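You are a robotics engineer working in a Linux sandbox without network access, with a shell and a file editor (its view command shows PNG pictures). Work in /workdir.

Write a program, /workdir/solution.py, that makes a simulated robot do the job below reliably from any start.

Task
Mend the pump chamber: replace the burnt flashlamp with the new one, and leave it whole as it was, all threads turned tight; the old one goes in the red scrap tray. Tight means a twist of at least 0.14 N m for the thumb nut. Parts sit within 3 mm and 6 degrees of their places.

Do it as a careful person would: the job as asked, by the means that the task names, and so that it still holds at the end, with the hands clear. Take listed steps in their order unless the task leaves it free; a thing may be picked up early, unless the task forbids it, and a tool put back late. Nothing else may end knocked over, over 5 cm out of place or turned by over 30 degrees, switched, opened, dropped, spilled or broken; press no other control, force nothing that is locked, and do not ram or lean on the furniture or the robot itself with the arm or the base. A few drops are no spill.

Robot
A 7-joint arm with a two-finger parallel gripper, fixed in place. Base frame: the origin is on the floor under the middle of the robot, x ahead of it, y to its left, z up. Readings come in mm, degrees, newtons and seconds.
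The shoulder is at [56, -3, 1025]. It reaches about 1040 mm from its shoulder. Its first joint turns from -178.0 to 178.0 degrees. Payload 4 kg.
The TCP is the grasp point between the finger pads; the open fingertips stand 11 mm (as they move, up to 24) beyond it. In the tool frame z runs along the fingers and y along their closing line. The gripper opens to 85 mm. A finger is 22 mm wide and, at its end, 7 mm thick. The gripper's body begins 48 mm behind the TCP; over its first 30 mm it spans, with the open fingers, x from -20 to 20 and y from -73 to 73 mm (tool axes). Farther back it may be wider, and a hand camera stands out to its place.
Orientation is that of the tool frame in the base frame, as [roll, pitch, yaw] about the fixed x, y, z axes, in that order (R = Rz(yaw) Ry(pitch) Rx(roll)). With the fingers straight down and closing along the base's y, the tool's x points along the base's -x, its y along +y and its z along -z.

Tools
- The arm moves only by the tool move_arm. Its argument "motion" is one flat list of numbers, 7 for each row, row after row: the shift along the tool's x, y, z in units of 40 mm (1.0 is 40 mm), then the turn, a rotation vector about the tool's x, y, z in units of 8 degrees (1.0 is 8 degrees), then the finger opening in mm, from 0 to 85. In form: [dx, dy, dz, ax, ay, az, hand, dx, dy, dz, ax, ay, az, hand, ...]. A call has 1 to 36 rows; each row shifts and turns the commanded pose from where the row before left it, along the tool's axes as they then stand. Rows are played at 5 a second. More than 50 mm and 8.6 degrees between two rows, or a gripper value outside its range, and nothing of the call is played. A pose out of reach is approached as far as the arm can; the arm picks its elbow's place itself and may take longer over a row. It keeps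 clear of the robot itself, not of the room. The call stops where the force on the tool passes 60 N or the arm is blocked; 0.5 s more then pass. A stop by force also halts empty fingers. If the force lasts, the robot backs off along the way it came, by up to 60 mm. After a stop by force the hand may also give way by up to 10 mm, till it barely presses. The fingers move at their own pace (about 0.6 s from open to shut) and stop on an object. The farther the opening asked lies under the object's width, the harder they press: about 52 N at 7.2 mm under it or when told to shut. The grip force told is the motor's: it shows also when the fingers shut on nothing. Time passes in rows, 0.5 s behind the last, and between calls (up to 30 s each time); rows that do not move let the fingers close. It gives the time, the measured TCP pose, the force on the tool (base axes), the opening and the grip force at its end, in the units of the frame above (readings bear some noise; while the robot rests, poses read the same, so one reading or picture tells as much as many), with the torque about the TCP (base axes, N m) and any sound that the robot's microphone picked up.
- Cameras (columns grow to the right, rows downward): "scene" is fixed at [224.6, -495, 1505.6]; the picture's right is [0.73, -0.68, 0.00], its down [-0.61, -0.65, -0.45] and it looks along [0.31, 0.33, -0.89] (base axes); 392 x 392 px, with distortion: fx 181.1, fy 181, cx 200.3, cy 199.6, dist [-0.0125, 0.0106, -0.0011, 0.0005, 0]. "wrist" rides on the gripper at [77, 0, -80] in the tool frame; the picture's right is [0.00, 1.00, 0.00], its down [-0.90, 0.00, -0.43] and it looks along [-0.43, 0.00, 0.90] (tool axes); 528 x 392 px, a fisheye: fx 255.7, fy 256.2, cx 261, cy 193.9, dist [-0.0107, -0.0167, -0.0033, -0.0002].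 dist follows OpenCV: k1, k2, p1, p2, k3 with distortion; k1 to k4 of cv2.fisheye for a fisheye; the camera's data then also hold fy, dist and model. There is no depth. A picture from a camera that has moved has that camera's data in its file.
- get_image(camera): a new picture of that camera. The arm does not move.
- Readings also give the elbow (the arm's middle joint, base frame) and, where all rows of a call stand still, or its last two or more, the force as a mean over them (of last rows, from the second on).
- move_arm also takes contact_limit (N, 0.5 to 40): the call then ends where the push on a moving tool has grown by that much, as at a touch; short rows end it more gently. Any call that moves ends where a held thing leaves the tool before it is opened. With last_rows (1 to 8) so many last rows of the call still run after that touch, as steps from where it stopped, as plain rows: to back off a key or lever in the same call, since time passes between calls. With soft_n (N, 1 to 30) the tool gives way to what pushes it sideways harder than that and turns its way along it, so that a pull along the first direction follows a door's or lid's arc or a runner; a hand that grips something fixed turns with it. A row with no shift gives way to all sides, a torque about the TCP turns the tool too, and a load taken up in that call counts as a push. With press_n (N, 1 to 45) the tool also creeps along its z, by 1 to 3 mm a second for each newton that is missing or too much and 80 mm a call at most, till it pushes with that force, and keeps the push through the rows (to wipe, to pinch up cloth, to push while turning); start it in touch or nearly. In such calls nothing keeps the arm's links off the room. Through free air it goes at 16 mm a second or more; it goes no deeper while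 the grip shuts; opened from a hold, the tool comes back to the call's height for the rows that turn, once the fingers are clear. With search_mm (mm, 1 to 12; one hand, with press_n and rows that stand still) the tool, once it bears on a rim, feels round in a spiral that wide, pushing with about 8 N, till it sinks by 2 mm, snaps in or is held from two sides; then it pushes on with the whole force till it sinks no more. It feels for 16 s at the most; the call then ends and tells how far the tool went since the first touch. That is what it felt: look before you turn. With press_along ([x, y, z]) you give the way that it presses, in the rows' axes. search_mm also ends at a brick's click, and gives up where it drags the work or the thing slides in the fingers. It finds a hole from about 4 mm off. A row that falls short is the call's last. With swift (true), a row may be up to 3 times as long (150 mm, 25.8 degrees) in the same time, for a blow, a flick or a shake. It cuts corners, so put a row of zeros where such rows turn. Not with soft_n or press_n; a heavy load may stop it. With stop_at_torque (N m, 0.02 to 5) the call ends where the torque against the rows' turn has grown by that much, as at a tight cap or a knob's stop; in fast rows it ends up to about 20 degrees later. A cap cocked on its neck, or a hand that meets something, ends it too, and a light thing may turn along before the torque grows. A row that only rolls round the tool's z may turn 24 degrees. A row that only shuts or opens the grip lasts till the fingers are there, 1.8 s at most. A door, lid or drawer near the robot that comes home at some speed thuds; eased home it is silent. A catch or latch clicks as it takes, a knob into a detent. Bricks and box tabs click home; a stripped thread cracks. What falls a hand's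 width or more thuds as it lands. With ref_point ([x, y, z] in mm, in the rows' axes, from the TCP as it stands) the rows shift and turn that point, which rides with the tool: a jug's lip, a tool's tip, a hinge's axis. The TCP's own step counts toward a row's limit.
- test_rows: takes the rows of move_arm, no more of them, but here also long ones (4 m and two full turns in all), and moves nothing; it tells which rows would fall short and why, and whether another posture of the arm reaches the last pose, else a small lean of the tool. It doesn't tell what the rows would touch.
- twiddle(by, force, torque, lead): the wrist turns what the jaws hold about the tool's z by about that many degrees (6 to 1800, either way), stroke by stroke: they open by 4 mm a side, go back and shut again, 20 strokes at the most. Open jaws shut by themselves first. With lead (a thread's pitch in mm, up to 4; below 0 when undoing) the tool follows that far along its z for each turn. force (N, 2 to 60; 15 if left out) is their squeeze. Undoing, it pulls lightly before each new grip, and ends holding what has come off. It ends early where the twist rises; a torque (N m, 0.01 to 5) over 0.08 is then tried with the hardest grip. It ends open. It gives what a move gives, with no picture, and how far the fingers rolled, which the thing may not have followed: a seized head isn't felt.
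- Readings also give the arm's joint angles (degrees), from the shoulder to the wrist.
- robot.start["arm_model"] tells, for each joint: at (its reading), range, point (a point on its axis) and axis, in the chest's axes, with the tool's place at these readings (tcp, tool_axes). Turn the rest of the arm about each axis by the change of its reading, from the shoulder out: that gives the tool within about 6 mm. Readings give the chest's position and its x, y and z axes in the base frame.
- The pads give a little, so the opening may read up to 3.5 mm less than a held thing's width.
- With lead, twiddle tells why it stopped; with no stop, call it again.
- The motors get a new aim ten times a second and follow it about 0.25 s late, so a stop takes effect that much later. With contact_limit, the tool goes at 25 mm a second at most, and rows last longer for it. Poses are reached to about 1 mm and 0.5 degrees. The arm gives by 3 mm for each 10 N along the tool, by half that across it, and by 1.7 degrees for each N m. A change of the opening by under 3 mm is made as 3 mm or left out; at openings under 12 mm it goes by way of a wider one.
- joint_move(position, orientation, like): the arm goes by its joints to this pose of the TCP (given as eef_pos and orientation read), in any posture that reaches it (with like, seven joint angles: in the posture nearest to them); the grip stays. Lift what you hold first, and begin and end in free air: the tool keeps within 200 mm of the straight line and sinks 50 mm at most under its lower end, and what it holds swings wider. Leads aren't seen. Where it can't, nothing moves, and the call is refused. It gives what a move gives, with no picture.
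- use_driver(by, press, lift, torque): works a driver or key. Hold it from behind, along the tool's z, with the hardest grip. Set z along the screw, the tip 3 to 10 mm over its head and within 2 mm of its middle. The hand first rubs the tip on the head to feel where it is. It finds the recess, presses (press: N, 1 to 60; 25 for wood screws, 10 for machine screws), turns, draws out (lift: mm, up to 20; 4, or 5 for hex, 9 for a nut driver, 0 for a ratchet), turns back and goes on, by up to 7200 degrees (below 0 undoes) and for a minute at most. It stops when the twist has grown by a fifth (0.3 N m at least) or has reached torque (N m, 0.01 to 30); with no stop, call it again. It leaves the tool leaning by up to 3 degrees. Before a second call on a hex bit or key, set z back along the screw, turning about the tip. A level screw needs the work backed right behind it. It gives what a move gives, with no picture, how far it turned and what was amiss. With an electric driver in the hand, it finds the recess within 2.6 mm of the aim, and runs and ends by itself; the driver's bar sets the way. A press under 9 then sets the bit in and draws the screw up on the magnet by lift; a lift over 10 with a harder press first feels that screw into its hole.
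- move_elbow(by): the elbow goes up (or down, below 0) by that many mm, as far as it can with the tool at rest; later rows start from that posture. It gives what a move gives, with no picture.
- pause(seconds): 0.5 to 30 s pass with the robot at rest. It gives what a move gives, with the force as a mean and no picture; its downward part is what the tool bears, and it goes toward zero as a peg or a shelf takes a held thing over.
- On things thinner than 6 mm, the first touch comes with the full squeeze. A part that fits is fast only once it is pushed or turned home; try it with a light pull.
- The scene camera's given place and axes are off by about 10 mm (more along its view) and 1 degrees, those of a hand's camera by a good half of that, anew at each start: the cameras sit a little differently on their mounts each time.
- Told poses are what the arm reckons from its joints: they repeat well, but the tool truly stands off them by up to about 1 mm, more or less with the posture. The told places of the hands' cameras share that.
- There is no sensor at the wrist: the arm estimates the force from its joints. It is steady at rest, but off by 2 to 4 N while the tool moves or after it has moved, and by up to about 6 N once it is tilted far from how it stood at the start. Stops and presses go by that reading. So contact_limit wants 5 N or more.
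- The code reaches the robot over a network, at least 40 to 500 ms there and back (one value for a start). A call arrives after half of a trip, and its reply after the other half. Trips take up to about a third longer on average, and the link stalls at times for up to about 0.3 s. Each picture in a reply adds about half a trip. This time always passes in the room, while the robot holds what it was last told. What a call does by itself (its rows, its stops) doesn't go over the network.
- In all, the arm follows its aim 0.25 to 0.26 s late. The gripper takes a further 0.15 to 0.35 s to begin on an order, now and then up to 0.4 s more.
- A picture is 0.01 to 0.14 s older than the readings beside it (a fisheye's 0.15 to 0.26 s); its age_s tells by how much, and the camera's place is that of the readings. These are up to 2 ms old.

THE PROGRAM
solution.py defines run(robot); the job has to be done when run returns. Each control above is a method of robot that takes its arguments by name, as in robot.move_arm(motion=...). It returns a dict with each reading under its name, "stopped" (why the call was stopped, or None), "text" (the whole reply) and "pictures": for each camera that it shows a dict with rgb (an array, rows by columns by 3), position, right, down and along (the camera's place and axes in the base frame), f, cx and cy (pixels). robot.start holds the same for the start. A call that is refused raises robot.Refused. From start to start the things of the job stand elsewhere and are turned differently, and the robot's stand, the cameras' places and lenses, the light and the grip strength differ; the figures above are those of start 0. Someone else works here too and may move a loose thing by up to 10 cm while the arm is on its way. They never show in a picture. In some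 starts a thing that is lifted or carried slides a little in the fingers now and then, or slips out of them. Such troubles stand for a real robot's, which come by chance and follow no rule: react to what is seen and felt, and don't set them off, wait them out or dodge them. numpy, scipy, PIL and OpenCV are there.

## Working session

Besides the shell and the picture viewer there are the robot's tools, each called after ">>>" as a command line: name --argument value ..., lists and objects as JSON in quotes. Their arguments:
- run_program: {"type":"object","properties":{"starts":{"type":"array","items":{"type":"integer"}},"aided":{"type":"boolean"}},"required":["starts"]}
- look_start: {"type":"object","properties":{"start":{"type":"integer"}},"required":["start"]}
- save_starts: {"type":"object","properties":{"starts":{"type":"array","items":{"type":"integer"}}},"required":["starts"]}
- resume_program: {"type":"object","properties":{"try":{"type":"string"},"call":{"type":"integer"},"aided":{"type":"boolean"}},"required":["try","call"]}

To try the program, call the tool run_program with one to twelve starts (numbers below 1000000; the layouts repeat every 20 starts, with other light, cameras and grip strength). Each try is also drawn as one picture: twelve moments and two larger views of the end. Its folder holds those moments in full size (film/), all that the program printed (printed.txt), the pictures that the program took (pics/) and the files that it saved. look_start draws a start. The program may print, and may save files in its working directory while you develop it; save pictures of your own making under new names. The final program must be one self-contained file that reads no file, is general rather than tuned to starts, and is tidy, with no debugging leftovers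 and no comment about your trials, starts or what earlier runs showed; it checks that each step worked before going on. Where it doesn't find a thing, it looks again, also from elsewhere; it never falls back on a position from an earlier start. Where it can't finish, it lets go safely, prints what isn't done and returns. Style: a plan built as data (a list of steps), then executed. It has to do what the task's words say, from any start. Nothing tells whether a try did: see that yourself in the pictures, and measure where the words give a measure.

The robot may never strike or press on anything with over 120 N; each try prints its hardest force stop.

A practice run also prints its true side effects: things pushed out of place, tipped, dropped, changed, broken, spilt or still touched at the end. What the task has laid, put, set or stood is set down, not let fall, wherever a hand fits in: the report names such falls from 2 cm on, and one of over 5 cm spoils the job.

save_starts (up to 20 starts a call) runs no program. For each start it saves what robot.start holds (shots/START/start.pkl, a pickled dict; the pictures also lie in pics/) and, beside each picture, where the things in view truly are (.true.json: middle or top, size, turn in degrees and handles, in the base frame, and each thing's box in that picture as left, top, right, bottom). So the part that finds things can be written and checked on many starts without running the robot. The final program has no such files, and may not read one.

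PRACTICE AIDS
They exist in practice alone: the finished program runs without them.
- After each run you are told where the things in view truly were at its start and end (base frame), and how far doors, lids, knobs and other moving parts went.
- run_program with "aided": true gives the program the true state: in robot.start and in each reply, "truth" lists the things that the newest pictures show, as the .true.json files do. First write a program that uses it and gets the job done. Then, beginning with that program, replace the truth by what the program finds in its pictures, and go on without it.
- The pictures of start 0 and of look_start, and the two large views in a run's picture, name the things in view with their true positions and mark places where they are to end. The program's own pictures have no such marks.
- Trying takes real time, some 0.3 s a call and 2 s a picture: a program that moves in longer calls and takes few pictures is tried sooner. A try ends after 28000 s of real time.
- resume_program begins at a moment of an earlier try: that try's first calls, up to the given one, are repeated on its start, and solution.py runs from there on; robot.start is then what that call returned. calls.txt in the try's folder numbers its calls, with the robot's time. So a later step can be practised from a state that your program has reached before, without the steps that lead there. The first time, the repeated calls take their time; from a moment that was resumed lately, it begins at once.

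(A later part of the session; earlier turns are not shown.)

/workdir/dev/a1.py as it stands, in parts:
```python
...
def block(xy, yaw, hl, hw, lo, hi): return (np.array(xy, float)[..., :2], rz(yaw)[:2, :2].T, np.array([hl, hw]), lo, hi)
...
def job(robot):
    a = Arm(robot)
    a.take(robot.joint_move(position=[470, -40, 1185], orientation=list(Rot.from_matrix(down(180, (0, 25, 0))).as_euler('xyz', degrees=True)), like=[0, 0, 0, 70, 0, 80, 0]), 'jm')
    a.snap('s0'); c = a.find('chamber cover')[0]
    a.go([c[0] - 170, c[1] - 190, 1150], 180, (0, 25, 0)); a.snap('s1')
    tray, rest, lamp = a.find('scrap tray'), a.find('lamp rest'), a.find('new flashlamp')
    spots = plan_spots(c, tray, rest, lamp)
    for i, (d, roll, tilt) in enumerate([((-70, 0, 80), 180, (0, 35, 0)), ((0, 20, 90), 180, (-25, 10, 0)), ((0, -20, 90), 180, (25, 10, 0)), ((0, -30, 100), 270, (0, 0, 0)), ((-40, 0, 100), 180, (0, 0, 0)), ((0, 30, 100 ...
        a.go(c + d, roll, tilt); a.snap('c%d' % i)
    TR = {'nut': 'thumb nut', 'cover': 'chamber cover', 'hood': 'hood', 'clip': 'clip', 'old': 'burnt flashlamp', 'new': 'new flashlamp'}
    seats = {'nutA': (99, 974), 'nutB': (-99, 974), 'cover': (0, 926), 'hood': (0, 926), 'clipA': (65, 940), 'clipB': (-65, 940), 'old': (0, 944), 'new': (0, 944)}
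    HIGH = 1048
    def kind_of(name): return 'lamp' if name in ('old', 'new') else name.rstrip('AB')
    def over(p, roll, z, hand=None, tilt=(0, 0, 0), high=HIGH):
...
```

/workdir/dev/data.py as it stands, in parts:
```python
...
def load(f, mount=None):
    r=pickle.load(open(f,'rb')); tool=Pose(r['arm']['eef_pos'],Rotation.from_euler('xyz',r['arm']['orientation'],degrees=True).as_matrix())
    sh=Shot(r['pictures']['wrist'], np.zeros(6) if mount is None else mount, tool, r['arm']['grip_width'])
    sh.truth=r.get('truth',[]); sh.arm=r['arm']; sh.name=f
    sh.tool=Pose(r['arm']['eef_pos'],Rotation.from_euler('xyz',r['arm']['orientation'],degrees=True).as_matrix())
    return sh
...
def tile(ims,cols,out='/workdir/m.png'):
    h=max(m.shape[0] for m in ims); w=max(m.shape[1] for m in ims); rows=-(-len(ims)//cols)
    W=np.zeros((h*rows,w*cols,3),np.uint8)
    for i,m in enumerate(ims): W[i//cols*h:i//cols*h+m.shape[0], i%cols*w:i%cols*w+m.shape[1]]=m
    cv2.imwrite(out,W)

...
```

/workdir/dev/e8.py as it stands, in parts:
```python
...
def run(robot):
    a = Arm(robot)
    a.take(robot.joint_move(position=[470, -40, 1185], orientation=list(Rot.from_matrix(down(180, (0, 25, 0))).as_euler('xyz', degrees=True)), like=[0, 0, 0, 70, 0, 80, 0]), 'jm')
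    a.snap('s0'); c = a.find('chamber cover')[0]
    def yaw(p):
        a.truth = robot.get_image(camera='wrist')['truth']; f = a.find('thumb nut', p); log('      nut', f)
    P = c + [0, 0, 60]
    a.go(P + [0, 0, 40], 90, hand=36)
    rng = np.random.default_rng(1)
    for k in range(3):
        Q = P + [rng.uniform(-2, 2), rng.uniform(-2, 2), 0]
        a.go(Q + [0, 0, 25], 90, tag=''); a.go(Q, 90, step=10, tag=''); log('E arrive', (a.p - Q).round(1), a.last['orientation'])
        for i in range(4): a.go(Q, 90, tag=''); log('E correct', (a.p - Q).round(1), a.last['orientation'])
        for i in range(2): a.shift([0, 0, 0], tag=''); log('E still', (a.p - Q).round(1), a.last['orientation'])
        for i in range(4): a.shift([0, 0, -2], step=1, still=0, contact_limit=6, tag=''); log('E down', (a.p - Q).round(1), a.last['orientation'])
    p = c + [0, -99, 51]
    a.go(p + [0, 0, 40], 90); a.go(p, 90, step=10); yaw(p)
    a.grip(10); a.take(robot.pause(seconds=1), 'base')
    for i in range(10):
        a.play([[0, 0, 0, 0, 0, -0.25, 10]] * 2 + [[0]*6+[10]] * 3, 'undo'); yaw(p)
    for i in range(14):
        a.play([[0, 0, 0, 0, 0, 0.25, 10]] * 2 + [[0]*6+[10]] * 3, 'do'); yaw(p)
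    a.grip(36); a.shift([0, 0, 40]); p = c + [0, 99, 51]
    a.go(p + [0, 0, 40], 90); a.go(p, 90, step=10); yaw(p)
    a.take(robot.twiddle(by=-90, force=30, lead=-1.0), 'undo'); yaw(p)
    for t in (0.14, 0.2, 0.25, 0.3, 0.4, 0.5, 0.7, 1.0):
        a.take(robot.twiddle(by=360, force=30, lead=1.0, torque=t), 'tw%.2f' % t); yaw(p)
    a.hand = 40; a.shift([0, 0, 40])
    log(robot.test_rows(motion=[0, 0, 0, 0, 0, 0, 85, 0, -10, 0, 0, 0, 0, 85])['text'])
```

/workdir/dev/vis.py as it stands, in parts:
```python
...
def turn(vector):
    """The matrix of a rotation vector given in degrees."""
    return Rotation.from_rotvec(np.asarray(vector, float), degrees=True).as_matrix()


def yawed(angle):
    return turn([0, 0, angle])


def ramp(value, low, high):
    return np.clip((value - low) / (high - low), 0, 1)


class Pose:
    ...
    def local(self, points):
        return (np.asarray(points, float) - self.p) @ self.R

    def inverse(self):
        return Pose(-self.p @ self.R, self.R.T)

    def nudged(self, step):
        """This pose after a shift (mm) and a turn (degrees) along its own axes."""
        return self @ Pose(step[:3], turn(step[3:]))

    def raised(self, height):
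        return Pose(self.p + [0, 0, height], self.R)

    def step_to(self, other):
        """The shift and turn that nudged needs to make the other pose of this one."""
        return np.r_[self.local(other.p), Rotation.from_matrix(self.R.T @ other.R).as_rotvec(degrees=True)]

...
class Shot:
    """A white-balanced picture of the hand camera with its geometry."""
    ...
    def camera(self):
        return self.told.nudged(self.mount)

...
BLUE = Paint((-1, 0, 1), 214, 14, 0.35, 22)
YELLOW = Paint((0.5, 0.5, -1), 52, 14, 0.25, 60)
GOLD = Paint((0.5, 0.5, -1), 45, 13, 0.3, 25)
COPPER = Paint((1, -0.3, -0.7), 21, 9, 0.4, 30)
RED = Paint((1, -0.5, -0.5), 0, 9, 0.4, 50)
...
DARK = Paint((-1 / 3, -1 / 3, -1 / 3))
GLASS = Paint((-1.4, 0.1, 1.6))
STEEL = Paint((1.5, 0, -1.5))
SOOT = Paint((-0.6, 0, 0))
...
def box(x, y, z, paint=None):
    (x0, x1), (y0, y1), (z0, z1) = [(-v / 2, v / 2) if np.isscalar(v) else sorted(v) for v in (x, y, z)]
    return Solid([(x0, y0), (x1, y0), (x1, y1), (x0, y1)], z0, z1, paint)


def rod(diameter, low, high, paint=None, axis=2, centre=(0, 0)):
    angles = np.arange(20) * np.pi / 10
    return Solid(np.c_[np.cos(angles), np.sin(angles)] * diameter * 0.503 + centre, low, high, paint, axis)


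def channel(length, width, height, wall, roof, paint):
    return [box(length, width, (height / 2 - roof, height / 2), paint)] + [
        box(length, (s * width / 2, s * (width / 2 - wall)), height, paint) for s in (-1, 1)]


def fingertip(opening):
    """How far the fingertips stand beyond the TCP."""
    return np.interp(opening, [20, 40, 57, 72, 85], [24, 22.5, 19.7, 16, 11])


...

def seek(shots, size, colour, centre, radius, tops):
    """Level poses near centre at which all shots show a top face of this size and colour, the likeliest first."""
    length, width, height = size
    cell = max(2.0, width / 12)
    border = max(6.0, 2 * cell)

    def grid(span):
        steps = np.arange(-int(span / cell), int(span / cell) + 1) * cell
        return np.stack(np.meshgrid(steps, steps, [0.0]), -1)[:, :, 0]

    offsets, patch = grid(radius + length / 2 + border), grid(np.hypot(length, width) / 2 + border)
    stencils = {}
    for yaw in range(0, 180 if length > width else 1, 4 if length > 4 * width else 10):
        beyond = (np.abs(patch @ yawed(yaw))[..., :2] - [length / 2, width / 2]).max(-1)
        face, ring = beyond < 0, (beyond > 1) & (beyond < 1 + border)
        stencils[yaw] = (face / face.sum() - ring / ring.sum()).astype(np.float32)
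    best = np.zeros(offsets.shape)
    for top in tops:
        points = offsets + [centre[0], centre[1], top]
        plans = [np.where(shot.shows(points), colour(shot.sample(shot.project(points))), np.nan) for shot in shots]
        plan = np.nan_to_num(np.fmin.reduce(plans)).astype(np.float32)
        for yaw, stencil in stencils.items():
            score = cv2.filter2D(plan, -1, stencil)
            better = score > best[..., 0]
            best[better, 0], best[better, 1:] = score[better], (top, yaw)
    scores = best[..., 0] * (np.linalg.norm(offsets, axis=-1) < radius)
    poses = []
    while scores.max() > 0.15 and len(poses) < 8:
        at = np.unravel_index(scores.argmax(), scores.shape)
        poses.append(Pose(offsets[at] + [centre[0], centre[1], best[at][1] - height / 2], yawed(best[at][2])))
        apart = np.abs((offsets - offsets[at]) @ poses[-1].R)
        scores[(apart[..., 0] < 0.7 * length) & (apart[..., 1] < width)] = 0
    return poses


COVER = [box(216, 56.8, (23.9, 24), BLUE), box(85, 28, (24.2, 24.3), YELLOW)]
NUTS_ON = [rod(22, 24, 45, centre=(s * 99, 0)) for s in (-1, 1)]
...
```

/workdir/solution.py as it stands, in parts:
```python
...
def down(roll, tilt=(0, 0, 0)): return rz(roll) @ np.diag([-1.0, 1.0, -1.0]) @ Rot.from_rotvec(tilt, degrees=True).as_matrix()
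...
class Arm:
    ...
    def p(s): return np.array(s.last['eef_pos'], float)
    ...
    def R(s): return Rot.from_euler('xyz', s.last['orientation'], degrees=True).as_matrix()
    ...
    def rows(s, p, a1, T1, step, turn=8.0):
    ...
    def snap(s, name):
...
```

```bash
cd /workdir/dev && python - <<'EOF'
s=open('vis.py').read()
s=s.replace('''def seek(shots, size, colour, centre, radius, tops):
    """Level poses near centre at which all shots show a top face of this size and colour, the likeliest first."""
    length, width, height = size
''','''def seek(shots, face, colour, centre, radius, levels):
    """Level poses near centre at which all shots show a patch of this colour, the likeliest first.

    The face gives the patch's length, its width and its height over the thing's middle.
    """
    length, width, rise = face
''')
s=s.replace('''    for top in tops:
        points = offsets + [centre[0], centre[1], top]''','''    for level in levels:
        points = offsets + [centre[0], centre[1], level + rise]''')
s=s.replace("score[better], (top, yaw)","score[better], (level, yaw)").replace("best[at][1] - height / 2]","best[at][1]]")
s=s[:s.index('COVER = [')].rstrip()+'\n'
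open('eye.py','w').write(s)
EOF
cat > job.py <<'EOF'


# ---------------------------------------------------------------------------------------------------- the things


@dataclass(frozen=True, eq=False)
class Kind:
    """A sort of thing. Its axes lie in its middle: x along it, z up. The fingers close along its y."""

    size: tuple
    solids: list
    face: tuple             # the patch by which it is sought: length, width, height over its middle
    colour: Callable        # how much a colour is that patch's
    grip: float = 0         # the TCP's height over its middle
    opening: float = 0      # the fingers' opening to go round it
    squeeze: float = 0      # the opening asked to hold it
    entry: float = 0        # how far over its seat it is clear of the chamber
    gate: float = 0         # how far over its seat the fit becomes close
    round_about: int = None  # the axis about which it is round

    def sigma(self, *values):
        """How far a pose may be off along and about each axis; turns that change nothing are left out."""
        sigma = np.array(values, float)
        if self.round_about is not None:
            sigma[3 + self.round_about] = 0
        return sigma


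def lamp_kind(glass, caps, colour):
    solids = [rod(10, -55, 55, glass, 0), rod(12, -77, -55, caps, 0), rod(12, 55, 77, caps, 0)]
    return Kind((154, 12, 12), solids, (154, 11, 2), colour,
                grip=20, opening=28, squeeze=6, entry=18, gate=6, round_about=0)


NUT = Kind((22, 22, 21), [rod(20.6, -2.3, 10.2, GOLD), rod(12.4, -10.5, -2.3, GOLD), rod(6.2, 10.3, 10.4, DARK)],
           (21, 21, 10), GOLD.mask, grip=16.5, opening=36, squeeze=10, entry=18, gate=16, round_about=2)
COVER = Kind((216, 57, 48), [box(216, 56.8, (23.9, 24), BLUE), box(85, 28, (24.2, 24.3), YELLOW)],
             (85, 28, 24), YELLOW.mask, grip=18, opening=72, squeeze=45, entry=72, gate=23)
HOOD = Kind((96, 40, 40), channel(95.1, 38.8, 39.1, 3.3, 2.1, GOLD),
            (95, 39, 20), GOLD.mask, grip=23, opening=52, squeeze=30, entry=42, gate=6)
CLIP = Kind((18, 32, 28), channel(17.2, 31.4, 27.6, 4.3, 11.5, COPPER),
            (17, 31, 14), COPPER.mask, grip=21, opening=44, squeeze=20, entry=20, gate=12)
NEW_LAMP = lamp_kind(GLASS, STEEL, lambda rgb: ramp(rgb.min(-1), 40, 170))
OLD_LAMP = lamp_kind(SOOT, SOOT, lambda rgb: ramp(rgb[..., 0], 170, 60))
TRAY = Kind((200, 90, 22), [box(199, 89, 22, RED)], (199, 89, 5), RED.mask)

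# The chamber's axes lie in the middle of its shut cover: x along it, y toward the robot.
PARTS = {
    "left nut": (NUT, (99, 0, 34.5)),
    "right nut": (NUT, (-99, 0, 34.5)),
    "cover": (COVER, (0, 0, 0)),
    "hood": (HOOD, (0, 0, -4)),
    "left clip": (CLIP, (65, 0, 4)),
    "right clip": (CLIP, (-65, 0, 4)),
    "burnt lamp": (OLD_LAMP, (0, 0, 0)),
    "new lamp": (NEW_LAMP, (0, 0, 0)),
}
SHUT_CHAMBER = COVER.solids + [rod(22, 24, 45, centre=(x, 0)) for x in (-99, 99)]
BENCH_LEVEL = -49.5                     # the bench top, in the chamber's axes
BENCH = ((-470, 125), (-10, 186))       # the stretch of it on which parts are set aside
TRAY_FLOOR, REST_HEIGHT = 4, 19.5       # how far over the bench a lamp lies in the tray and on its rest
THREAD_LENGTH, THREAD_PITCH, NUT_TORQUE = 6, 1, 0.3
TRAVEL_HEIGHT = 112                     # over the bench, for the lowest point of hand and load
SEEN = 0.42                             # the share of an outline that proves a thing to be there

# Places over the chamber from which the camera is calibrated: position, roll from the chamber's x, lean.
CALIBRATION_VIEWS = [
    ((0, 70, 150), 90, (0, 20, 0)), ((0, 20, 140), 45, (0, 0, 0)), ((30, 0, 105), 0, (0, 0, 0)),
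    ((0, 40, 105), 90, (0, 0, 0)), ((-30, 0, 105), 180, (0, 0, 0)), ((-20, 0, 100), 90, (25, 10, 0)),
    ((20, 0, 100), 90, (-25, 10, 0)), ((0, 70, 85), 90, (0, 35, 0)),
]
WORKING_VIEWS = [((x, 0, 92), 0, (0, 0, 0)) for x in (99, 20, -60)]

# Where a part is tried, one after the other, when it bears on something short of its seat: along and across.
NUDGES = [(0, 0), (0, 0), (0, 0.6), (0, -0.6), (0.8, 0), (-0.8, 0), (0.7, 0.7), (-0.7, -0.7), (0.7, -0.7),
          (-0.7, 0.7), (0, 1.3), (0, -1.3), (1.6, 0), (-1.6, 0)]


@dataclass(eq=False)
class Part:
    name: str
    kind: Kind
    seat: Pose = None       # its place in the chamber
    pose: Pose = None       # where it was last seen or set down
    home: Pose = None       # where it belongs when it is not in the chamber, if it has such a place
    lost: bool = False      # it is not at pose, only somewhere near


class Trouble(Exception):
    """A step did not go as meant and has to be tried afresh."""


class Dropped(Trouble):
    """The held part has left the fingers."""


# ------------------------------------------------------------------------------------------------------- the arm

SHOULDER = np.array([60.0, 0.0, 1025.0])
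WRIST_BEHIND_TCP, WRIST_REACH = 310, 720
DOWN = np.diag([-1.0, 1.0, -1.0])
SURVEY_LEAN = (0, 25, 0)                # points the hand camera straight down


def hand_axes(roll, lean=(0, 0, 0)):
    return yawed(roll) @ DOWN @ turn(lean)


def bearing(position):
    return np.degrees(np.arctan2(position[1] - SHOULDER[1], position[0] - SHOULDER[0]))


def roll_and_lean(tool):
    """A tool pose's roll, counted within the range of the last joint, and its lean from straight down."""
    roll = np.degrees(np.arctan2(-tool.R[0, 1], tool.R[1, 1]))
    roll = (roll - bearing(tool.p)) % 360 + bearing(tool.p)
    return np.r_[roll, Rotation.from_matrix(hand_axes(roll).T @ tool.R).as_rotvec(degrees=True)]


def overreach(tool):
    """How far a tool pose would have to come toward the robot to be within reach."""
    wrist = tool.p - WRIST_BEHIND_TCP * tool.R[:, 2] - SHOULDER
    return np.hypot(wrist[..., 0], wrist[..., 1]) - np.sqrt(np.maximum(WRIST_REACH ** 2 - wrist[..., 2] ** 2, 0))


def within_reach(tool):
    wrist = tool.place([0, 0, -WRIST_BEHIND_TCP])
    return Pose(tool.p - yawed(bearing(wrist))[:, 0] * max(overreach(tool), 0), tool.R)


class Arm:
    def __init__(self, robot):
        self.robot, self.reply = robot, robot.start
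        self.opening = 85.0         # the opening asked of the fingers
        self.mount = np.zeros(6)    # how the camera sits off its told place
        self.snaps = 0              # how many clips have been heard to snap

    @property
    def tool(self):
        axes = Rotation.from_euler("xyz", self.reply["orientation"], degrees=True).as_matrix()
        return Pose(self.reply["eef_pos"], axes)

    @property
    def width(self):
        return self.reply["grip_width"]

    def call(self, control, **arguments):
        """Runs one control and gives why it stopped ("" if it ran to its end)."""
        try:
            self.reply = getattr(self.robot, control)(**arguments)
        except self.robot.Refused as refusal:
            raise Trouble(f"the robot refused a move: {refusal}")
        self.snaps += any(line.startswith("heard") and "snap" in line for line in self.reply["text"].splitlines())
        stopped = self.reply["stopped"] or ""
        if "left the tool" in stopped:
            raise Dropped("it slipped out of the fingers")
        return stopped

    def look(self):
        picture = self.robot.get_image(camera="wrist")["pictures"]["wrist"]
        return Shot(picture, self.mount, self.tool, self.width)

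    def play(self, rows, **options):
        """Plays rows of six with the opening asked. Tells whether a contact limit ended them."""
        for first in range(0, len(rows), 36):
            motion = [float(value) for row in rows[first:first + 36] for value in (*row, self.opening)]
            stopped = self.call("move_arm", motion=motion, **options)
            if "as much as was asked" in stopped:
                return True
            if stopped:
                raise Trouble(f"the arm was {stopped}")
        return False

    def rows_to(self, goal, step):
        tool = self.tool
        start, end = roll_and_lean(tool), roll_and_lean(goal)
        count = int(np.ceil(max(np.linalg.norm(goal.p - tool.p) / step, np.linalg.norm(end - start) / 8, 1)))
        poses = [Pose(position, hand_axes(angles[0], angles[1:])) for position, angles in
                 zip(np.linspace(tool.p, goal.p, count + 1), np.linspace(start, end, count + 1))]
        return [a.step_to(b) / [40, 40, 40, 8, 8, 8] for a, b in zip(poses, poses[1:])] + [np.zeros(6)]

    def go(self, goal, step=35.0, **options):
        """Moves straight to a tool pose, by step mm a row. Tells whether a contact limit stopped it short."""
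        for _ in range(3):
            if self.play(self.rows_to(goal, step), **options):
                return True
            if np.linalg.norm(self.tool.p - goal.p) < 4:
                return False
        raise Trouble("a place is out of reach")

    def line_up(self, goal):
        """Repeats the last bit of a move until the tool stands closely on the goal."""
        for _ in range(3):
            if np.linalg.norm((self.tool.p - goal.p)[:2]) > 0.35:
                self.go(goal)

    def sink(self, depth, force):
        """Goes slowly straight down. Tells whether it touched with that force."""
        row = np.r_[self.tool.R.T @ [0, 0, -2 / 40], 0, 0, 0]
        return self.play([row] * int(np.ceil(depth / 2)) + [np.zeros(6)], contact_limit=force)

    def set_fingers(self, opening):
        self.opening = opening
        self.play([np.zeros(6)])

    def twiddle(self, **arguments):
        """Turns the thing between the fingers. Gives why that stopped and how far the fingers rolled."""
        stopped = self.call("twiddle", **arguments)
        rolled = re.search(r"fingers rolled: (-?[\d.]+)", self.reply["text"])
        return stopped, abs(float(rolled.group(1))) if rolled else 0.0


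# --------------------------------------------------------------------------------------------- room on the bench


class Block:
    """An upright box about a pose (or about many places at once), from low to high over the pose's middle."""

    def __init__(self, pose, length, width, low, high=1000, shift=0):
        self.axes = yawed(pose.yaw)[:2, :2].T
        self.centre = pose.p[..., :2] + shift * self.axes[0]
        self.half = np.array([length, width]) / 2
        self.low, self.high = pose.p[..., 2].min() + low, pose.p[..., 2].max() + high

    def gap(self, other):
        if self.low >= other.high or other.low >= self.high:
            return np.inf
        axes = np.vstack([self.axes, other.axes])
        spans = np.abs(axes @ self.axes.T) @ self.half + np.abs(axes @ other.axes.T) @ other.half
        return (np.abs((self.centre - other.centre) @ axes.T) - spans).max(-1)


def body_block(kind, pose):
    length, width, height = kind.size
    return Block(pose, length, width, -height / 2, height / 2)


def hand_blocks(kind, pose):
    """The room that the open hand takes round a part: fingertips, knuckles, body and camera."""
    return [Block(pose, 24, kind.opening + 26, kind.grip - 24), Block(pose, 40, kind.opening + 66, kind.grip + 14),
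            Block(pose, 48, 150, kind.grip + 42), Block(pose, 80, 56, kind.grip + 55, shift=-65)]


def sight_block(kind, pose):
    """The room that has to be free for the camera to see a part's near end."""
    return Block(pose, 30, kind.size[1], 12 - kind.size[2] / 2, shift=-kind.size[0] / 2 - 10)


def least_gap(blocks, others):
    return functools.reduce(np.minimum, (block.gap(other) for block in blocks for other in others), 100.0)


# ------------------------------------------------------------------------------------------------------- the job


class Job:
    def __init__(self, robot):
        self.arm = Arm(robot)
        self.parts = {name: Part(name, kind) for name, (kind, _) in PARTS.items()}
        self.chamber = self.tray = self.bench = None
        self.held = self.in_hand = None     # the part in the fingers, and its pose in the tool's axes
        self.bad_spots = []

    # Getting about

    def travel(self, goal, opening=None):
        """Goes up, across and down to a tool pose; the fingers are set before the way down."""
        tool, points = self.arm.tool, [[x, y, 24] for x in (-12, 12) for y in (-50, 50)]
        if self.held:
            points += list(self.in_hand.place(box(*self.held.kind.size).points))
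        height = self.bench + TRAVEL_HEIGHT - min((points @ pose.R[2]).min() for pose in (tool, goal))
        if np.linalg.norm((goal.p - tool.p)[:2]) > 15 or np.linalg.norm(tool.step_to(goal)[3:]) > 10:
            if tool.p[2] < height - 2:
                self.arm.go(within_reach(tool.raised(height - tool.p[2])))
            if goal.p[2] < height - 2:
                self.arm.go(within_reach(goal.raised(height - goal.p[2])))
        if opening is not None and opening != self.arm.opening:
            self.arm.set_fingers(opening)
        self.arm.go(goal)

    def tool_for(self, pose, height=0):
        """The tool pose that puts the held part so far over a pose."""
        return (pose @ self.in_hand.inverse()).raised(height)

    # Looking

    def view_from_above(self, place, height):
        axes = hand_axes(180 + bearing(place), SURVEY_LEAN)
        distance = np.clip(np.hypot(*(place - SHOULDER)[:2]) - 60, 250, None)
        position = SHOULDER * [1, 1, 0] + yawed(bearing(place)) @ [distance, 0, self.bench + height]
        self.travel(within_reach(Pose(position, axes)), None if self.held else 85)
        return self.arm.look()

    def levels(self, part):
        """The heights of a part's middle when it stands on the bench, in the tray, in its seat or at its home."""
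        standing = self.bench + part.kind.size[2] / 2
        return [standing, standing + TRAY_FLOOR, part.seat.p[2]] + ([part.home.p[2]] if part.home else [])

    def find(self, kind, centre, radius, levels, loose=False, taken=()):
        """Seeks a thing round centre from more and more sides. A loose one may be tilted or between the levels."""
        height, shots = 130 + 0.4 * radius, []
        sigma = kind.sigma(8, 8, 8, 6, 6, 8) if loose else kind.sigma(8, 8, 0.5, 0, 0, 8)
        for side in ((0.4, 0), (-0.4, 0), (0, 0.5), (0, -0.5), (-0.9, 0), (0.9, 0)):
            shots.append(self.view_from_above(self.chamber.place(self.chamber.local(centre) + np.r_[side, 0] * radius),
                                              height))
            if len(shots) > 1:
                fits = [fit(shots[-2:], kind.solids, guess, sigma)
                        for guess in seek(shots[-2:], kind.face, kind.colour, centre, radius, levels)]
                fits = [(pose, share) for pose, share in fits
                        if share > SEEN + 0.05 and all(np.linalg.norm(pose.p - other.p) > 12 for other in taken)]
                if fits:
                    return max(fits, key=lambda found: found[1])[0]
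        return None

    def search(self, part):
        """Finds a part anew that is not where it was, first close by and then all over the bench."""
        kind, levels = part.kind, self.levels(part)
        taken = [other.pose for other in self.parts.values() if other.kind is kind and other is not part]
        heights = np.arange(levels[0], part.seat.p[2] + kind.entry + 8, 10)
        for radius in (140, 300):
            pose = self.find(kind, part.pose.p, radius, heights, loose=True, taken=taken)
            if pose:
                break
        else:
            raise Trouble(f"the {part.name} is nowhere to be seen")
        if kind.round_about == 2:
            pose = pose.nudged([0, 0, 0, 0, 0, part.seat.yaw - pose.yaw])
        elif pose.R[:, 0] @ part.pose.R[:, 0] < 0:
            pose = pose.nudged([0, 0, 0, 0, 0, 180])
        level = min(levels, key=lambda level: abs(level - pose.p[2]))
        if abs(level - pose.p[2]) < 3 and pose.tilt < 6:
            pose = Pose([*pose.p[:2], level], yawed(pose.yaw))
        part.pose, part.lost = pose, False

    def confirm(self, part, reaches=(8, 4, 2, 1.5)):
        """Takes a picture, tells whether the part is about where it is thought to be, and refines that place."""
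        pose, share = fit([self.arm.look()], part.kind.solids, part.pose, part.kind.sigma(4, 4, 0.3, 0, 0, 3), reaches)
        there = share > SEEN and np.linalg.norm(pose.p - part.pose.p) < 10
        if there:
            part.pose = pose
        return there

    def check_load(self):
        """Makes sure that the part is still held, and follows it if it has slid in the fingers."""
        kind = self.held.kind
        if self.arm.width < kind.squeeze + 2:
            raise Dropped("it is no longer in the fingers")
        expected = self.arm.tool @ self.in_hand
        sigma = (1.5, 0.1, 0.4, 0, 0.3, 0) if kind.round_about == 0 else (1, 0.1, 3, 0, 3, 0)
        pose, share = fit([self.arm.look()], kind.solids, expected, kind.sigma(*sigma), (12, 6, 3, 1.5))
        slide = expected.step_to(pose)
        if share > SEEN and (np.linalg.norm(slide[:3]) > 1.2 or abs(slide[4]) > 2):
            self.in_hand = self.arm.tool.inverse() @ pose

    def is_seated(self, part, slack=2.0):
        """Looks whether a part lies in its seat; if it seems not to, once more from further along."""
        kind, shots = part.kind, []
        sigma = kind.sigma(1, 1, 1, 0, 0.5, 1) if kind.round_about == 0 else kind.sigma(0.7, 1, 3, 2, 2, 1)
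        for along in (0, 45):
            self.travel(within_reach(part.seat @ Pose([along, 0, kind.grip + 50], DOWN)))
            shots.append(self.arm.look())
            pose, share = fit(shots, kind.solids, part.seat, sigma)
            if share > 0.35 and np.abs(part.seat.local(pose.p)).max() < slack and pose.tilt < 3:
                part.pose = part.seat
                return True
        return False

    # Room

    def obstacles(self, without=None):
        chamber, lamp = self.chamber, self.parts["new lamp"]
        blocks = [Block(chamber, 292, 84, -50, -23), Block(chamber, 170, 30, -50, 8), body_block(TRAY, self.tray),
                  Block(lamp.home, 172, 52, -26, 7)]
        blocks += [Block(chamber, 8, 8, -50, 47, shift=x) for x in (-99, 99)]
        return blocks + [body_block(part.kind, part.pose) for part in self.parts.values() if part is not without]

    def free_spot(self, part):
        """The nearest place on the bench where a part and the hand round it are well clear of everything."""
        kind, lamp, cover = part.kind, self.parts["new lamp"], self.parts["cover"]
        length, width, height = kind.size
        (x0, x1), (y0, y1) = BENCH
        x, y = (v.ravel() for v in np.meshgrid(np.arange(x0 + length / 2, x1 - length / 2, 3.0),
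                                               np.arange(y1 - width / 2, y0 + width / 2, -3.0)))
        spots = Pose(self.chamber.place(np.c_[x, y, np.full(len(x), BENCH_LEVEL + height / 2)]), self.chamber.R)
        standing = self.obstacles(part)
        wanted = self.bad_spots + hand_blocks(NEW_LAMP, lamp.pose) + hand_blocks(OLD_LAMP, self.tray)
        if kind is NUT and np.linalg.norm(cover.pose.p - cover.seat.p) < 10:
            room = self.free_spot(cover)
            wanted += [body_block(COVER, room), sight_block(COVER, room)] + hand_blocks(COVER, room)
        gap = np.minimum(least_gap(hand_blocks(kind, spots) + [sight_block(kind, spots)], standing),
                         least_gap([body_block(kind, spots)], standing + wanted) - 5)
        stretch = overreach(Pose(spots.p + [0, 0, kind.grip + 50], DOWN))
        start = self.chamber.local(part.seat.p)
        way = np.hypot(0.3 * (x - start[0]), y1 - y) if kind is COVER else np.hypot(x - start[0], y)
        cost = way + 10 * np.maximum(12 - gap, 0) + np.maximum(stretch + 80, 0) + 1e5 * ((gap < 2) | (stretch > 0))
        if cost.min() > 1e5:
            raise Trouble(f"there is no room for the {part.name}")
        return Pose(spots.p[cost.argmin()], spots.R)

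    # Picking up

    def ways_round(self, kind, pose):
        """A pose turned so that the hand over it is within reach and its last joint well within its range."""
        if kind.round_about == 0 and not 20 < (pose.yaw - bearing(pose.p)) % 360 <= 200:
            pose = pose.nudged([0, 0, 0, 0, 0, 180])
        leans = sorted(range(-30, 31, 2), key=abs) if kind.round_about == 0 else [0]
        for lean in leans:
            leaned = pose.nudged([0, 0, 0, lean, 0, 0])
            if overreach((leaned @ Pose([0, 0, kind.grip], DOWN)).raised(45)) < 0:
                return leaned
        return pose

    def choose_grasp(self, part):
        """The tool's pose in a part's axes that leaves the hand most room."""
        kind, obstacles = part.kind, self.obstacles(part)
        part.pose = self.ways_round(kind, part.pose)

        def merit(angle):
            turned = part.pose.nudged([0, 0, 0, 0, 0, angle])
            in_range = 15 < (turned.yaw - bearing(turned.p)) % 360 < 345
            return in_range, min(least_gap(hand_blocks(kind, turned), obstacles), 2)

        angle = max({0: [0], 2: [0, 45, -45, 90, 135, 180], None: [0, 180]}[kind.round_about], key=merit)
        if kind.round_about == 2:
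            part.pose, angle = part.pose.nudged([0, 0, 0, 0, 0, angle]), 0
        return Pose([0, 0, kind.grip], yawed(angle) @ DOWN)

    def approach(self, part):
        """Brings the open fingers round a part, looking at it on the way. Tells whether it is between them."""
        kind, grasp = part.kind, self.choose_grasp(part)
        over = kind.size[2] / 2 + 36 - kind.grip
        self.travel(within_reach((part.pose @ grasp).raised(over + 35)), kind.opening)
        if not self.confirm(part):
            return False
        self.arm.go((part.pose @ grasp).raised(over))
        if not self.confirm(part):
            return False
        touched = self.arm.go(part.pose @ grasp, step=5, contact_limit=9)
        if not touched and self.confirm(part, (5, 2, 1.5)):
            if np.linalg.norm(self.arm.tool.p - (part.pose @ grasp).p) < 3:
                return True
        self.arm.go(self.arm.tool.raised(over), step=10)
        return False

    def unscrew(self, part):
        force = 30
        for _ in range(8):
            stopped, _ = self.arm.twiddle(by=-1800, force=force, lead=-THREAD_PITCH)
            if "come off" in stopped:
                self.arm.opening = part.kind.squeeze
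                return
            if stopped:
                force = 60
        raise Trouble(f"the {part.name} does not come off")

    def fetch(self, part):
        """Picks a part up from wherever it is, unless it is held already."""
        if self.held is part:
            return
        kind = part.kind
        for _ in range(4):
            if part.lost:
                self.search(part)
            if self.approach(part):
                break
            part.lost = True
        else:
            raise Trouble(f"the fingers do not get round the {part.name}")
        in_chamber = np.linalg.norm((part.pose.p - part.seat.p)[:2]) < 10
        if kind is NUT and in_chamber:
            self.unscrew(part)
            expected = self.arm.tool @ Pose([0, 0, kind.grip], DOWN)
            sigma = (1, 0.5, 3, 0, 0, 0)
        else:
            self.arm.set_fingers(kind.squeeze)
            across = self.arm.tool.local(part.pose.p)[1]
            expected = Pose(part.pose.p - across * self.arm.tool.R[:, 1], part.pose.R)
            expected = expected.nudged([0, 0, 0, 0, 0, (self.arm.tool.yaw - expected.yaw + 90) % 180 - 90])
            sigma = (1.5, 1, 0.2, 0, 0, 0.1)
        if not max(kind.size[1] - 4, kind.squeeze + 2) < self.arm.width < kind.size[1] + 2.5:
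            self.arm.set_fingers(kind.opening)
            part.lost = True
            raise Trouble(f"the fingers did not close on the {part.name}")
        pose, share = fit([self.arm.look()], kind.solids, expected, kind.sigma(*sigma), (6, 3, 2, 1.5))
        self.held, self.in_hand = part, self.arm.tool.inverse() @ (pose if share > SEEN else expected)
        self.arm.go(self.arm.tool.raised(max(25, in_chamber * kind.entry + 8)), step=6)

    # Setting down

    def lower_onto(self, pose):
        """Lowers the held part until it bears. Gives how far over the pose that is."""
        height = self.arm.tool.p[2] - self.tool_for(pose).p[2]
        if not self.arm.sink(height + 10, 8 if self.held.kind is COVER else 6):
            self.check_load()
            raise Trouble(f"nothing bears the {self.held.name} there")
        return self.arm.tool.p[2] - self.tool_for(pose).p[2]

    def let_go(self, opening=None):
        """Opens the fingers and draws them up off the part."""
        part = self.held
        part.pose, self.held = self.arm.tool @ self.in_hand, None
        self.arm.set_fingers(opening or part.kind.opening)
        self.arm.go(self.arm.tool.raised(part.kind.size[2] / 2 + 40 - part.kind.grip), step=10)

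    def set_down(self, pose, opening=None):
        """Sets the held part down on a level place, unless something is in the way there."""
        part = self.held
        self.travel(within_reach(self.tool_for(pose, 55)))
        self.check_load()
        if self.arm.go(self.tool_for(pose, 8), step=5, contact_limit=7) or self.lower_onto(pose) > 7:
            self.bad_spots.append(body_block(part.kind, pose))
            self.arm.go(self.arm.tool.raised(20), step=10)
            raise Trouble(f"something is in the way of the {part.name}")
        if pose.tilt > 3:
            self.arm.go(self.arm.tool.raised(2))
        self.let_go(opening)
        part.pose = Pose([*part.pose.p[:2], pose.p[2]], yawed(part.pose.yaw))

    def set_aside(self):
        part = self.held
        self.set_down(self.ways_round(part.kind, part.home) if part.home else self.free_spot(part))
        if not self.confirm(part):
            self.search(part)

    def insert(self, seat):
        """Lowers the held part into a seat; where it bears too early, lifts it and tries a little to the side."""
        part, kind = self.held, self.held.kind
        self.travel(within_reach(self.tool_for(seat, kind.entry + 15)))
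        for along, across in NUDGES:
            self.check_load()
            aim = seat.nudged([along, across, 0, 0, 0, 0])
            if not self.arm.go(self.tool_for(aim, kind.gate + 3), step=3, contact_limit=7):
                self.arm.line_up(self.tool_for(aim, kind.gate + 3))
                if self.lower_onto(aim) < (4 if kind is CLIP else 2.8):
                    return
            height = self.arm.tool.p[2] - self.tool_for(seat).p[2]
            self.arm.go(self.arm.tool.raised(max(6, kind.gate + 5 - height)), step=5)
        self.arm.go(self.tool_for(seat, kind.entry + 15), step=6)
        raise Trouble(f"the {part.name} does not go into its seat")

    def press_home(self, part, snaps):
        """Presses on a clip with the shut fingertips until it is heard to snap."""
        over = part.seat @ Pose([0, 0, part.kind.size[2] / 2 + fingertip(0) + 4], DOWN)
        self.arm.set_fingers(0)
        self.arm.go(over, step=5)
        for force in (20, 30, 40, 45):
            self.arm.play([np.zeros(6)] * 10, press_n=force)
            if self.arm.snaps > snaps:
                break
        self.arm.go(over.raised(15), step=5)
        if self.arm.snaps == snaps:
            raise Trouble(f"the {part.name} does not snap in")

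    def screw_down(self, part):
        """Turns the held nut until it stands the torque twice over without going on."""
        part.pose, self.held, refusals = part.seat, None, 0
        for _ in range(10):
            stopped, rolled = self.arm.twiddle(by=1800, force=30, lead=THREAD_PITCH, torque=NUT_TORQUE)
            refusals = refusals + 1 if "torque" in stopped or "too hard" in stopped else 0
            if refusals > 1 and (rolled < 30 or refusals > 2):
                break
        self.arm.set_fingers(part.kind.opening)
        self.arm.go(self.arm.tool.raised(35), step=10)
        if refusals < 2:
            raise Trouble(f"the {part.name} does not come tight")

    # The steps

    def spot_chamber(self):
        """A first, rough pose of the chamber, by the label on its cover."""
        for x, y in ((440, -20), (400, -280), (400, 240), (600, -20), (280, -20)):
            axes = Rotation.from_matrix(hand_axes(180, SURVEY_LEAN)).as_euler("xyz", degrees=True)
            self.arm.call("joint_move", position=[x, y, 1185], orientation=axes.tolist(),
                          like=[float(bearing((x, y))), 0, 0, 70, 0, 80, 0])
            shots = [self.arm.look()]
            for guess in seek(shots, COVER.face, COVER.colour, shots[0].camera.p, 300, range(880, 1020, 12))[:3]:
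                pose, share = fit(shots, COVER.solids, guess, [10, 10, 20, 0, 0, 8], (10, 5, 3, 1.5))
                if share > SEEN:
                    return pose.nudged([0, 0, 0, 0, 0, 180 * (pose.local(SHOULDER)[1] < 0)]), shots
        raise Trouble("the chamber is nowhere to be seen")

    def measure_chamber(self, _):
        """Finds the chamber, and from views all round it both its pose and the camera's seat on its mount."""
        self.arm.mount[:] = 0
        chamber, shots = self.spot_chamber()
        for position, roll, lean in CALIBRATION_VIEWS + WORKING_VIEWS:
            self.arm.go(within_reach(chamber @ Pose(position, hand_axes(roll, lean))))
            shots.append(self.arm.look())
            chamber, share = fit(shots, SHUT_CHAMBER, chamber, [10, 10, 10, 0, 0, 3], (20, 10, 4, 1.5), calibrate=True)
        chamber, share = fit(shots[1:], SHUT_CHAMBER, chamber, [10, 10, 10, 0, 0, 3], (3, 2, 1.5), calibrate=True)
        if share < 0.6:
            raise Trouble("the views of the chamber do not agree")
        self.chamber, _ = fit(shots[-len(WORKING_VIEWS):], SHUT_CHAMBER, chamber, [1, 1, 0, 0, 0, 0.3], (2, 1.5))
        self.bench = self.chamber.p[2] + BENCH_LEVEL
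        for name, (_, seat) in PARTS.items():
            self.parts[name].pose = self.parts[name].seat = self.chamber @ Pose(seat)

    def find_on_bench(self, kind, levels, name):
        for centre in ((-190, 70, 0), (190, 70, 0), (-190, -200, 0)):
            pose = self.find(kind, self.chamber.place(centre), 300, levels)
            if pose:
                return pose
        raise Trouble(f"the {name} is nowhere to be seen")

    def find_tray(self, _=None):
        self.tray = self.find_on_bench(TRAY, [self.bench + TRAY.size[2] / 2], "scrap tray")

    def find_new_lamp(self, part):
        part.pose = part.home = self.find_on_bench(NEW_LAMP, [self.bench + REST_HEIGHT + 6], part.name)

    def take_off(self, part):
        self.fetch(part)
        self.set_aside()

    def scrap(self, part):
        """Lays a lamp in the tray, wherever that stands by now."""
        self.fetch(part)
        for _ in range(3):
            bed = self.ways_round(part.kind, Pose([*self.tray.p[:2], self.levels(part)[1]], self.tray.R))
            self.travel(within_reach(self.tool_for(bed, 55)))
            pose, share = fit([self.arm.look()], TRAY.solids, self.tray, [5, 5, 0.5, 0, 0, 3], (12, 6, 3, 1.5))
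            if share > 0.3 and np.linalg.norm(pose.p - self.tray.p) < 10:
                break
            self.find_tray()
        self.set_down(bed, opening=19)
        if not self.in_tray(part, self.confirm(part, (12, 6, 3, 1.5))):
            raise Trouble(f"the {part.name} is not in the tray")

    def in_tray(self, part, just_seen=False):
        if not just_seen:
            self.find_tray()
            self.search(part)
        place = np.abs(self.tray.local(part.pose.place([[-77, 0, 0], [77, 0, 0]])))
        return (place < np.array(TRAY.size) / 2).all()

    def put_on(self, part):
        """Seats a part and makes it fast. After a failed try it is set aside and gripped afresh."""
        if self.held:
            self.set_aside()
        self.fetch(part)
        snaps = self.arm.snaps
        self.insert(part.seat.raised(THREAD_LENGTH * (part.kind is NUT)))
        if part.kind is NUT:
            self.screw_down(part)
        else:
            self.let_go()
        if part.kind is CLIP and self.is_seated(part, slack=3.5):
            self.press_home(part, snaps)
        elif not self.is_seated(part):
            part.lost = True
            raise Trouble(f"the {part.name} does not lie in its seat")

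    def check_scrap(self, part):
        if self.held or not self.in_tray(part):
            self.scrap(part)

    def withdraw(self, _=None):
        self.view_from_above(self.chamber.place([0, 150, 0]), 250)

    # Carrying out a plan

    def attempt(self, action, part):
        """Does one step, afresh after trouble. Gives the last trouble if it never worked."""
        for _ in range(6):
            try:
                return action(self, part)
            except Trouble as trouble:
                last = trouble
                if isinstance(trouble, Dropped) and self.held:
                    self.held.pose, self.held.lost = self.arm.tool @ self.in_hand, True
                    self.held = None
        return last

    def give_up(self):
        """Sets down what is held and gets the hand clear."""
        if self.held:
            self.attempt(lambda job, _: job.held and job.set_aside(), None)
        if self.chamber and not self.held:
            self.attempt(Job.withdraw, None)


PLAN = [
    ("measure the chamber", Job.measure_chamber, None),
    ("find the scrap tray", Job.find_tray, None),
    ("find the {}", Job.find_new_lamp, "new lamp"),
    ("unscrew the {}", Job.take_off, "right nut"),
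    ("unscrew the {}", Job.take_off, "left nut"),
    ("lift off the {}", Job.take_off, "cover"),
    ("lift off the {}", Job.take_off, "hood"),
    ("pull off the {}", Job.take_off, "left clip"),
    ("pull off the {}", Job.take_off, "right clip"),
    ("lay the {} in the scrap tray", Job.scrap, "burnt lamp"),
    ("lay the {} in the chamber", Job.put_on, "new lamp"),
    ("snap on the {}", Job.put_on, "right clip"),
    ("snap on the {}", Job.put_on, "left clip"),
    ("put on the {}", Job.put_on, "hood"),
    ("put on the {}", Job.put_on, "cover"),
    ("screw the {} tight", Job.put_on, "left nut"),
    ("screw the {} tight", Job.put_on, "right nut"),
    ("see that the {} is still in the tray", Job.check_scrap, "burnt lamp"),
    ("take the hand away", Job.withdraw, None),
]


def run(robot):
    job = Job(robot)
    for index, (_, action, name) in enumerate(PLAN):
        trouble = job.attempt(action, job.parts.get(name))
        if trouble:
            job.give_up()
            print(f"Stopped, as {trouble}. Not done:", "; ".join(words.format(n) for words, _, n in PLAN[index:]))
            return
    print("The flashlamp is replaced, the chamber is whole and the burnt lamp lies in the scrap tray.")
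EOF
cat > head.py <<'EOF'
"""Replaces the flashlamp of a pump chamber.

The hand camera is first calibrated on the chamber itself. Each thing is then found by laying its outline on the
pictures, the chamber is taken apart and put together again in the order of PLAN, and each step is checked by sight,
touch or sound, and tried afresh if it went wrong. Lengths are in mm, angles in degrees, forces in N.
"""
import functools
import re
from dataclasses import dataclass
from typing import Callable

EOF
cat > probe.py <<'EOF'


# ======== dev instrumentation (never in the final program)
import pickle as _pk, sys as _sys, traceback as _tb
_LOG = open('log.txt', 'w')
def log(*a): print(*a, file=_LOG, flush=True)
def _f(v, n=1): return '[' + ' '.join('%.*f' % (n, x) for x in np.ravel(v)) + ']'
def _who(skip=('call', 'play', 'look', '_call', '_look', '_fit', '<listcomp>', '<lambda>', 'attempt', '_attempt', 'run', '_run', '<module>')):
    f = _sys._getframe(1); out = []
    while f and f.f_code.co_name != 'attempt':
        if f.f_code.co_name not in skip and not f.f_code.co_name.startswith('_'): out.append(f.f_code.co_name)
        f = f.f_back
    return '.'.join(out[::-1][-4:])
_S = {'n': 0, 'step': '', 'job': None, 'seen': set()}
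_call0 = Arm.call
def _call(self, control, **kw):
    try: return _call0(self, control, **kw)
    finally:
        r = self.reply
        extra = [l[:160] for l in r['text'].split('\n') if not l.startswith(('clock','eef_pos','orientation','contact_force','torque:','grip_width','grasp_force','joint angles','elbow','chest','joints allow','mean force','stopped'))]
        log('   ', _who(), r['clock'], _f(r['eef_pos']), _f(r['orientation']), 'F', _f(r['contact_force'], 0), 'w', r['grip_width'], r['grasp_force'], (r['stopped'] or '')[:90], extra or '')
Arm.call = _call
def _look(self):
    rep = dict(self.robot.get_image(camera='wrist')); rep['arm'] = {k: v for k, v in self.reply.items() if k != 'pictures'}
    rep['mount'] = self.mount.copy(); j = _S['job']; _S['n'] += 1
    if j.chamber: rep['chamber'] = (j.chamber.p, j.chamber.R)
    name = '%03d_%s_%s' % (_S['n'], _S['step'], _who().replace('.', '-'))
    _pk.dump(rep, open(name + '.pkl', 'wb')); log('  pic', name)
    for t in rep.get('truth', []):
        st = (t['name'], tuple(t.get('centre', t.get('top'))), t.get('yaw'), t.get('tilt'))
        if st not in _S['seen']: _S['seen'].add(st); log('        truth', st)
    sh = Shot(rep['pictures']['wrist'], self.mount, self.tool, self.width); sh.truth = rep.get('truth', [])
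    return sh
Arm.look = _look
_fit0 = fit
def fit(shots, solids, guess, *a, **kw):
    pose, share = _fit0(shots, solids, guess, *a, **kw)
    log('  fit', _who(), 'share %.2f' % share, 'step', _f(guess.step_to(pose)), 'at', _f(pose.p), 'yaw %.1f' % pose.yaw, _f(shots[0].mount, 2) if kw.get('calibrate') else '')
    return pose, share
_lower0 = Job.lower_onto
def _lower(self, pose):
    h = _lower0(self, pose); e = pose.local((self.arm.tool @ self.in_hand).p); e2 = self.held.seat.local((self.arm.tool @ self.in_hand).p)
    log('  TOUCH', _S['step'], 'h %.1f' % h, 'off aim', _f(e[:2]), 'off seat', _f(e2[:2]) if abs(e2[:2]).max() < 9 else '-'); return h
Job.lower_onto = _lower
_attempt0 = Job.attempt
def _attempt(self, action, part):
    _S['job'] = self; _S['step'] = action.__name__.strip('<>') + ('-' + part.name.replace(' ', '') if part else '')
    log('=== STEP', _S['step'])
    def _act(job, p):
        try: return action(job, p)
        except Trouble as t: log('!!! TROUBLE', _S['step'], t); _S['troubles'] = _S.get('troubles', 0) + 1; raise
    return _attempt0(self, _act, part)
Job.attempt = _attempt
_run0 = run
def run(robot):
    try: _run0(robot); log('END')
    except Exception: log('CRASH', _tb.format_exc()); raise
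EOF
cat > build.sh <<'EOF'
#!/bin/bash
# build.sh [dev]
cd /workdir/dev
cat head.py eye.py job.py > ../solution.py
cp ../solution.py sol.py
[ "$1" = dev ] && cat probe.py >> ../solution.py
python -m py_compile ../solution.py && wc -l ../solution.py; rm -rf ../__pycache__
EOF
chmod +x build.sh && ./build.sh dev
```

```text
1099 ../solution.py
```

```bash
cd /workdir/dev && cat > t8.py <<'EOF'
import sol, json, glob, pickle, numpy as np, cv2, time
from sol import *
lay={}
for s in range(20):
    t=sum([json.load(open(f))['things'] for f in glob.glob(f'../shots/{s}/pics/*.true.json')],[])
    lay[s]=t
for d in glob.glob('../runs/01[01]_start*'):
    lay[int(d[-2:])%20]+=pickle.load(open(sorted(glob.glob(d+'/*s1.pkl'))[0],'rb'))['truth']
class R: start={}
ims=[]
for s,t in lay.items():
    g=lambda n:next((Pose(x['centre'],yawed(x['yaw']%180)) for x in t if x['name']==n),None)
    if not g('scrap tray'): continue
    j=Job(R); j.chamber=g('chamber cover'); j.bench=900.5; j.tray=g('scrap tray')
    for n,(_,seat) in PARTS.items(): j.parts[n].pose=j.parts[n].seat=j.chamber@Pose(seat)
    L=j.parts['new lamp']; L.pose=L.home=g('new flashlamp'); t0=time.time(); out=[]
    for n in ('right nut','left nut','cover','hood','left clip','right clip'):
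        p=j.parts[n]; sp=j.free_spot(p); gap=least_gap(hand_blocks(p.kind,sp),j.obstacles(p)); p.pose=sp
        out.append('%s(%d,%d g%d)'%(n[-4:],*j.chamber.local(sp.p)[:2],gap))
    print(s,*out,'%.1fs'%(time.time()-t0))
    im=np.full((300,480,3),255,np.uint8)
    for b in j.obstacles():
        c=np.array([b.centre+b.axes[0]*b.half[0]*u+b.axes[1]*b.half[1]*v for u,v in ((1,1),(1,-1),(-1,-1),(-1,1))])
        q=j.chamber.local(np.c_[c,np.zeros(4)]); cv2.polylines(im,[np.c_[(150-q[:,0])*0.75,(q[:,1]+150)*0.75].astype(np.int32)],True,(0,0,0))
    cv2.putText(im,str(s),(2,14),0,0.6,(0,0,255),1); cv2.line(im,(0,262),(480,262),(255,0,0)); ims.append(im)
import data; data.tile(ims,4)
EOF
python t8.py
```

```text
0  nut(-144,84 g11)  nut(99,109 g5) over(-38,157 g66) hood(1,85 g4) clip(115,167 g12) clip(-68,85 g7) 0.3s
1  nut(-144,84 g11)  nut(99,109 g5) over(-38,157 g66) hood(1,85 g4) clip(115,167 g12) clip(-68,85 g7) 0.3s
2  nut(-174,45 g12)  nut(105,172 g12) over(-221,157 g51) hood(-200,84 g3) clip(-269,88 g5) clip(-356,170 g14) 0.3s
3  nut(-174,37 g16)  nut(99,109 g5) over(-38,157 g66) hood(0,85 g4) clip(115,167 g12) clip(-68,85 g7) 0.3s
4  nut(-174,54 g12)  nut(99,109 g5) over(-38,157 g66) hood(1,85 g4) clip(115,167 g12) clip(-68,85 g7) 0.3s
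5  nut(-144,84 g11)  nut(99,109 g5) over(-38,157 g66) hood(1,85 g4) clip(115,167 g12) clip(-68,85 g7) 0.3s
6  nut(-144,84 g11)  nut(99,109 g5) over(-38,157 g66) hood(1,85 g4) clip(115,167 g12) clip(-68,85 g7) 0.3s
7  nut(-174,24 g16)  nut(99,109 g5) over(-38,157 g66) hood(1,85 g4) clip(115,167 g12) clip(-170,82 g11) 0.3s
8  nut(-144,84 g11)  nut(99,109 g5) over(-38,157 g66) hood(1,85 g4) clip(115,167 g12) clip(-68,85 g7) 0.3s
9  nut(-144,84 g11)  nut(99,109 g5) over(-38,157 g66) hood(0,85 g4) clip(115,167 g12) clip(-68,85 g7) 0.3s
10  nut(-174,3 g16)  nut(-138,117 g14) over(-362,157 g33) hood(-167,165 g6) clip(-212,7 g15) clip(-167,59 g9) 0.3s
11  nut(-144,84 g11)  nut(99,109 g5) over(-38,157 g66) hood(1,85 g4) clip(115,167 g12) clip(-68,85 g7) 0.3s
12  nut(-144,84 g11)  nut(99,109 g5) over(-35,157 g66) hood(0,85 g4) clip(-68,85 g7) clip(-95,82 g4) 0.3s
14  nut(-174,43 g16)  nut(99,109 g5) over(-38,157 g66) hood(1,85 g4) clip(115,167 g12) clip(-68,85 g7) 0.3s
17  nut(-144,84 g11)  nut(99,109 g5) over(-32,157 g66) hood(1,85 g4) clip(-68,85 g7) clip(-95,82 g4) 0.3s
19  nut(-144,84 g11)  nut(99,109 g5) over(-38,157 g66) hood(1,85 g4) clip(115,167 g12) clip(-68,85 g7) 0.3s
```

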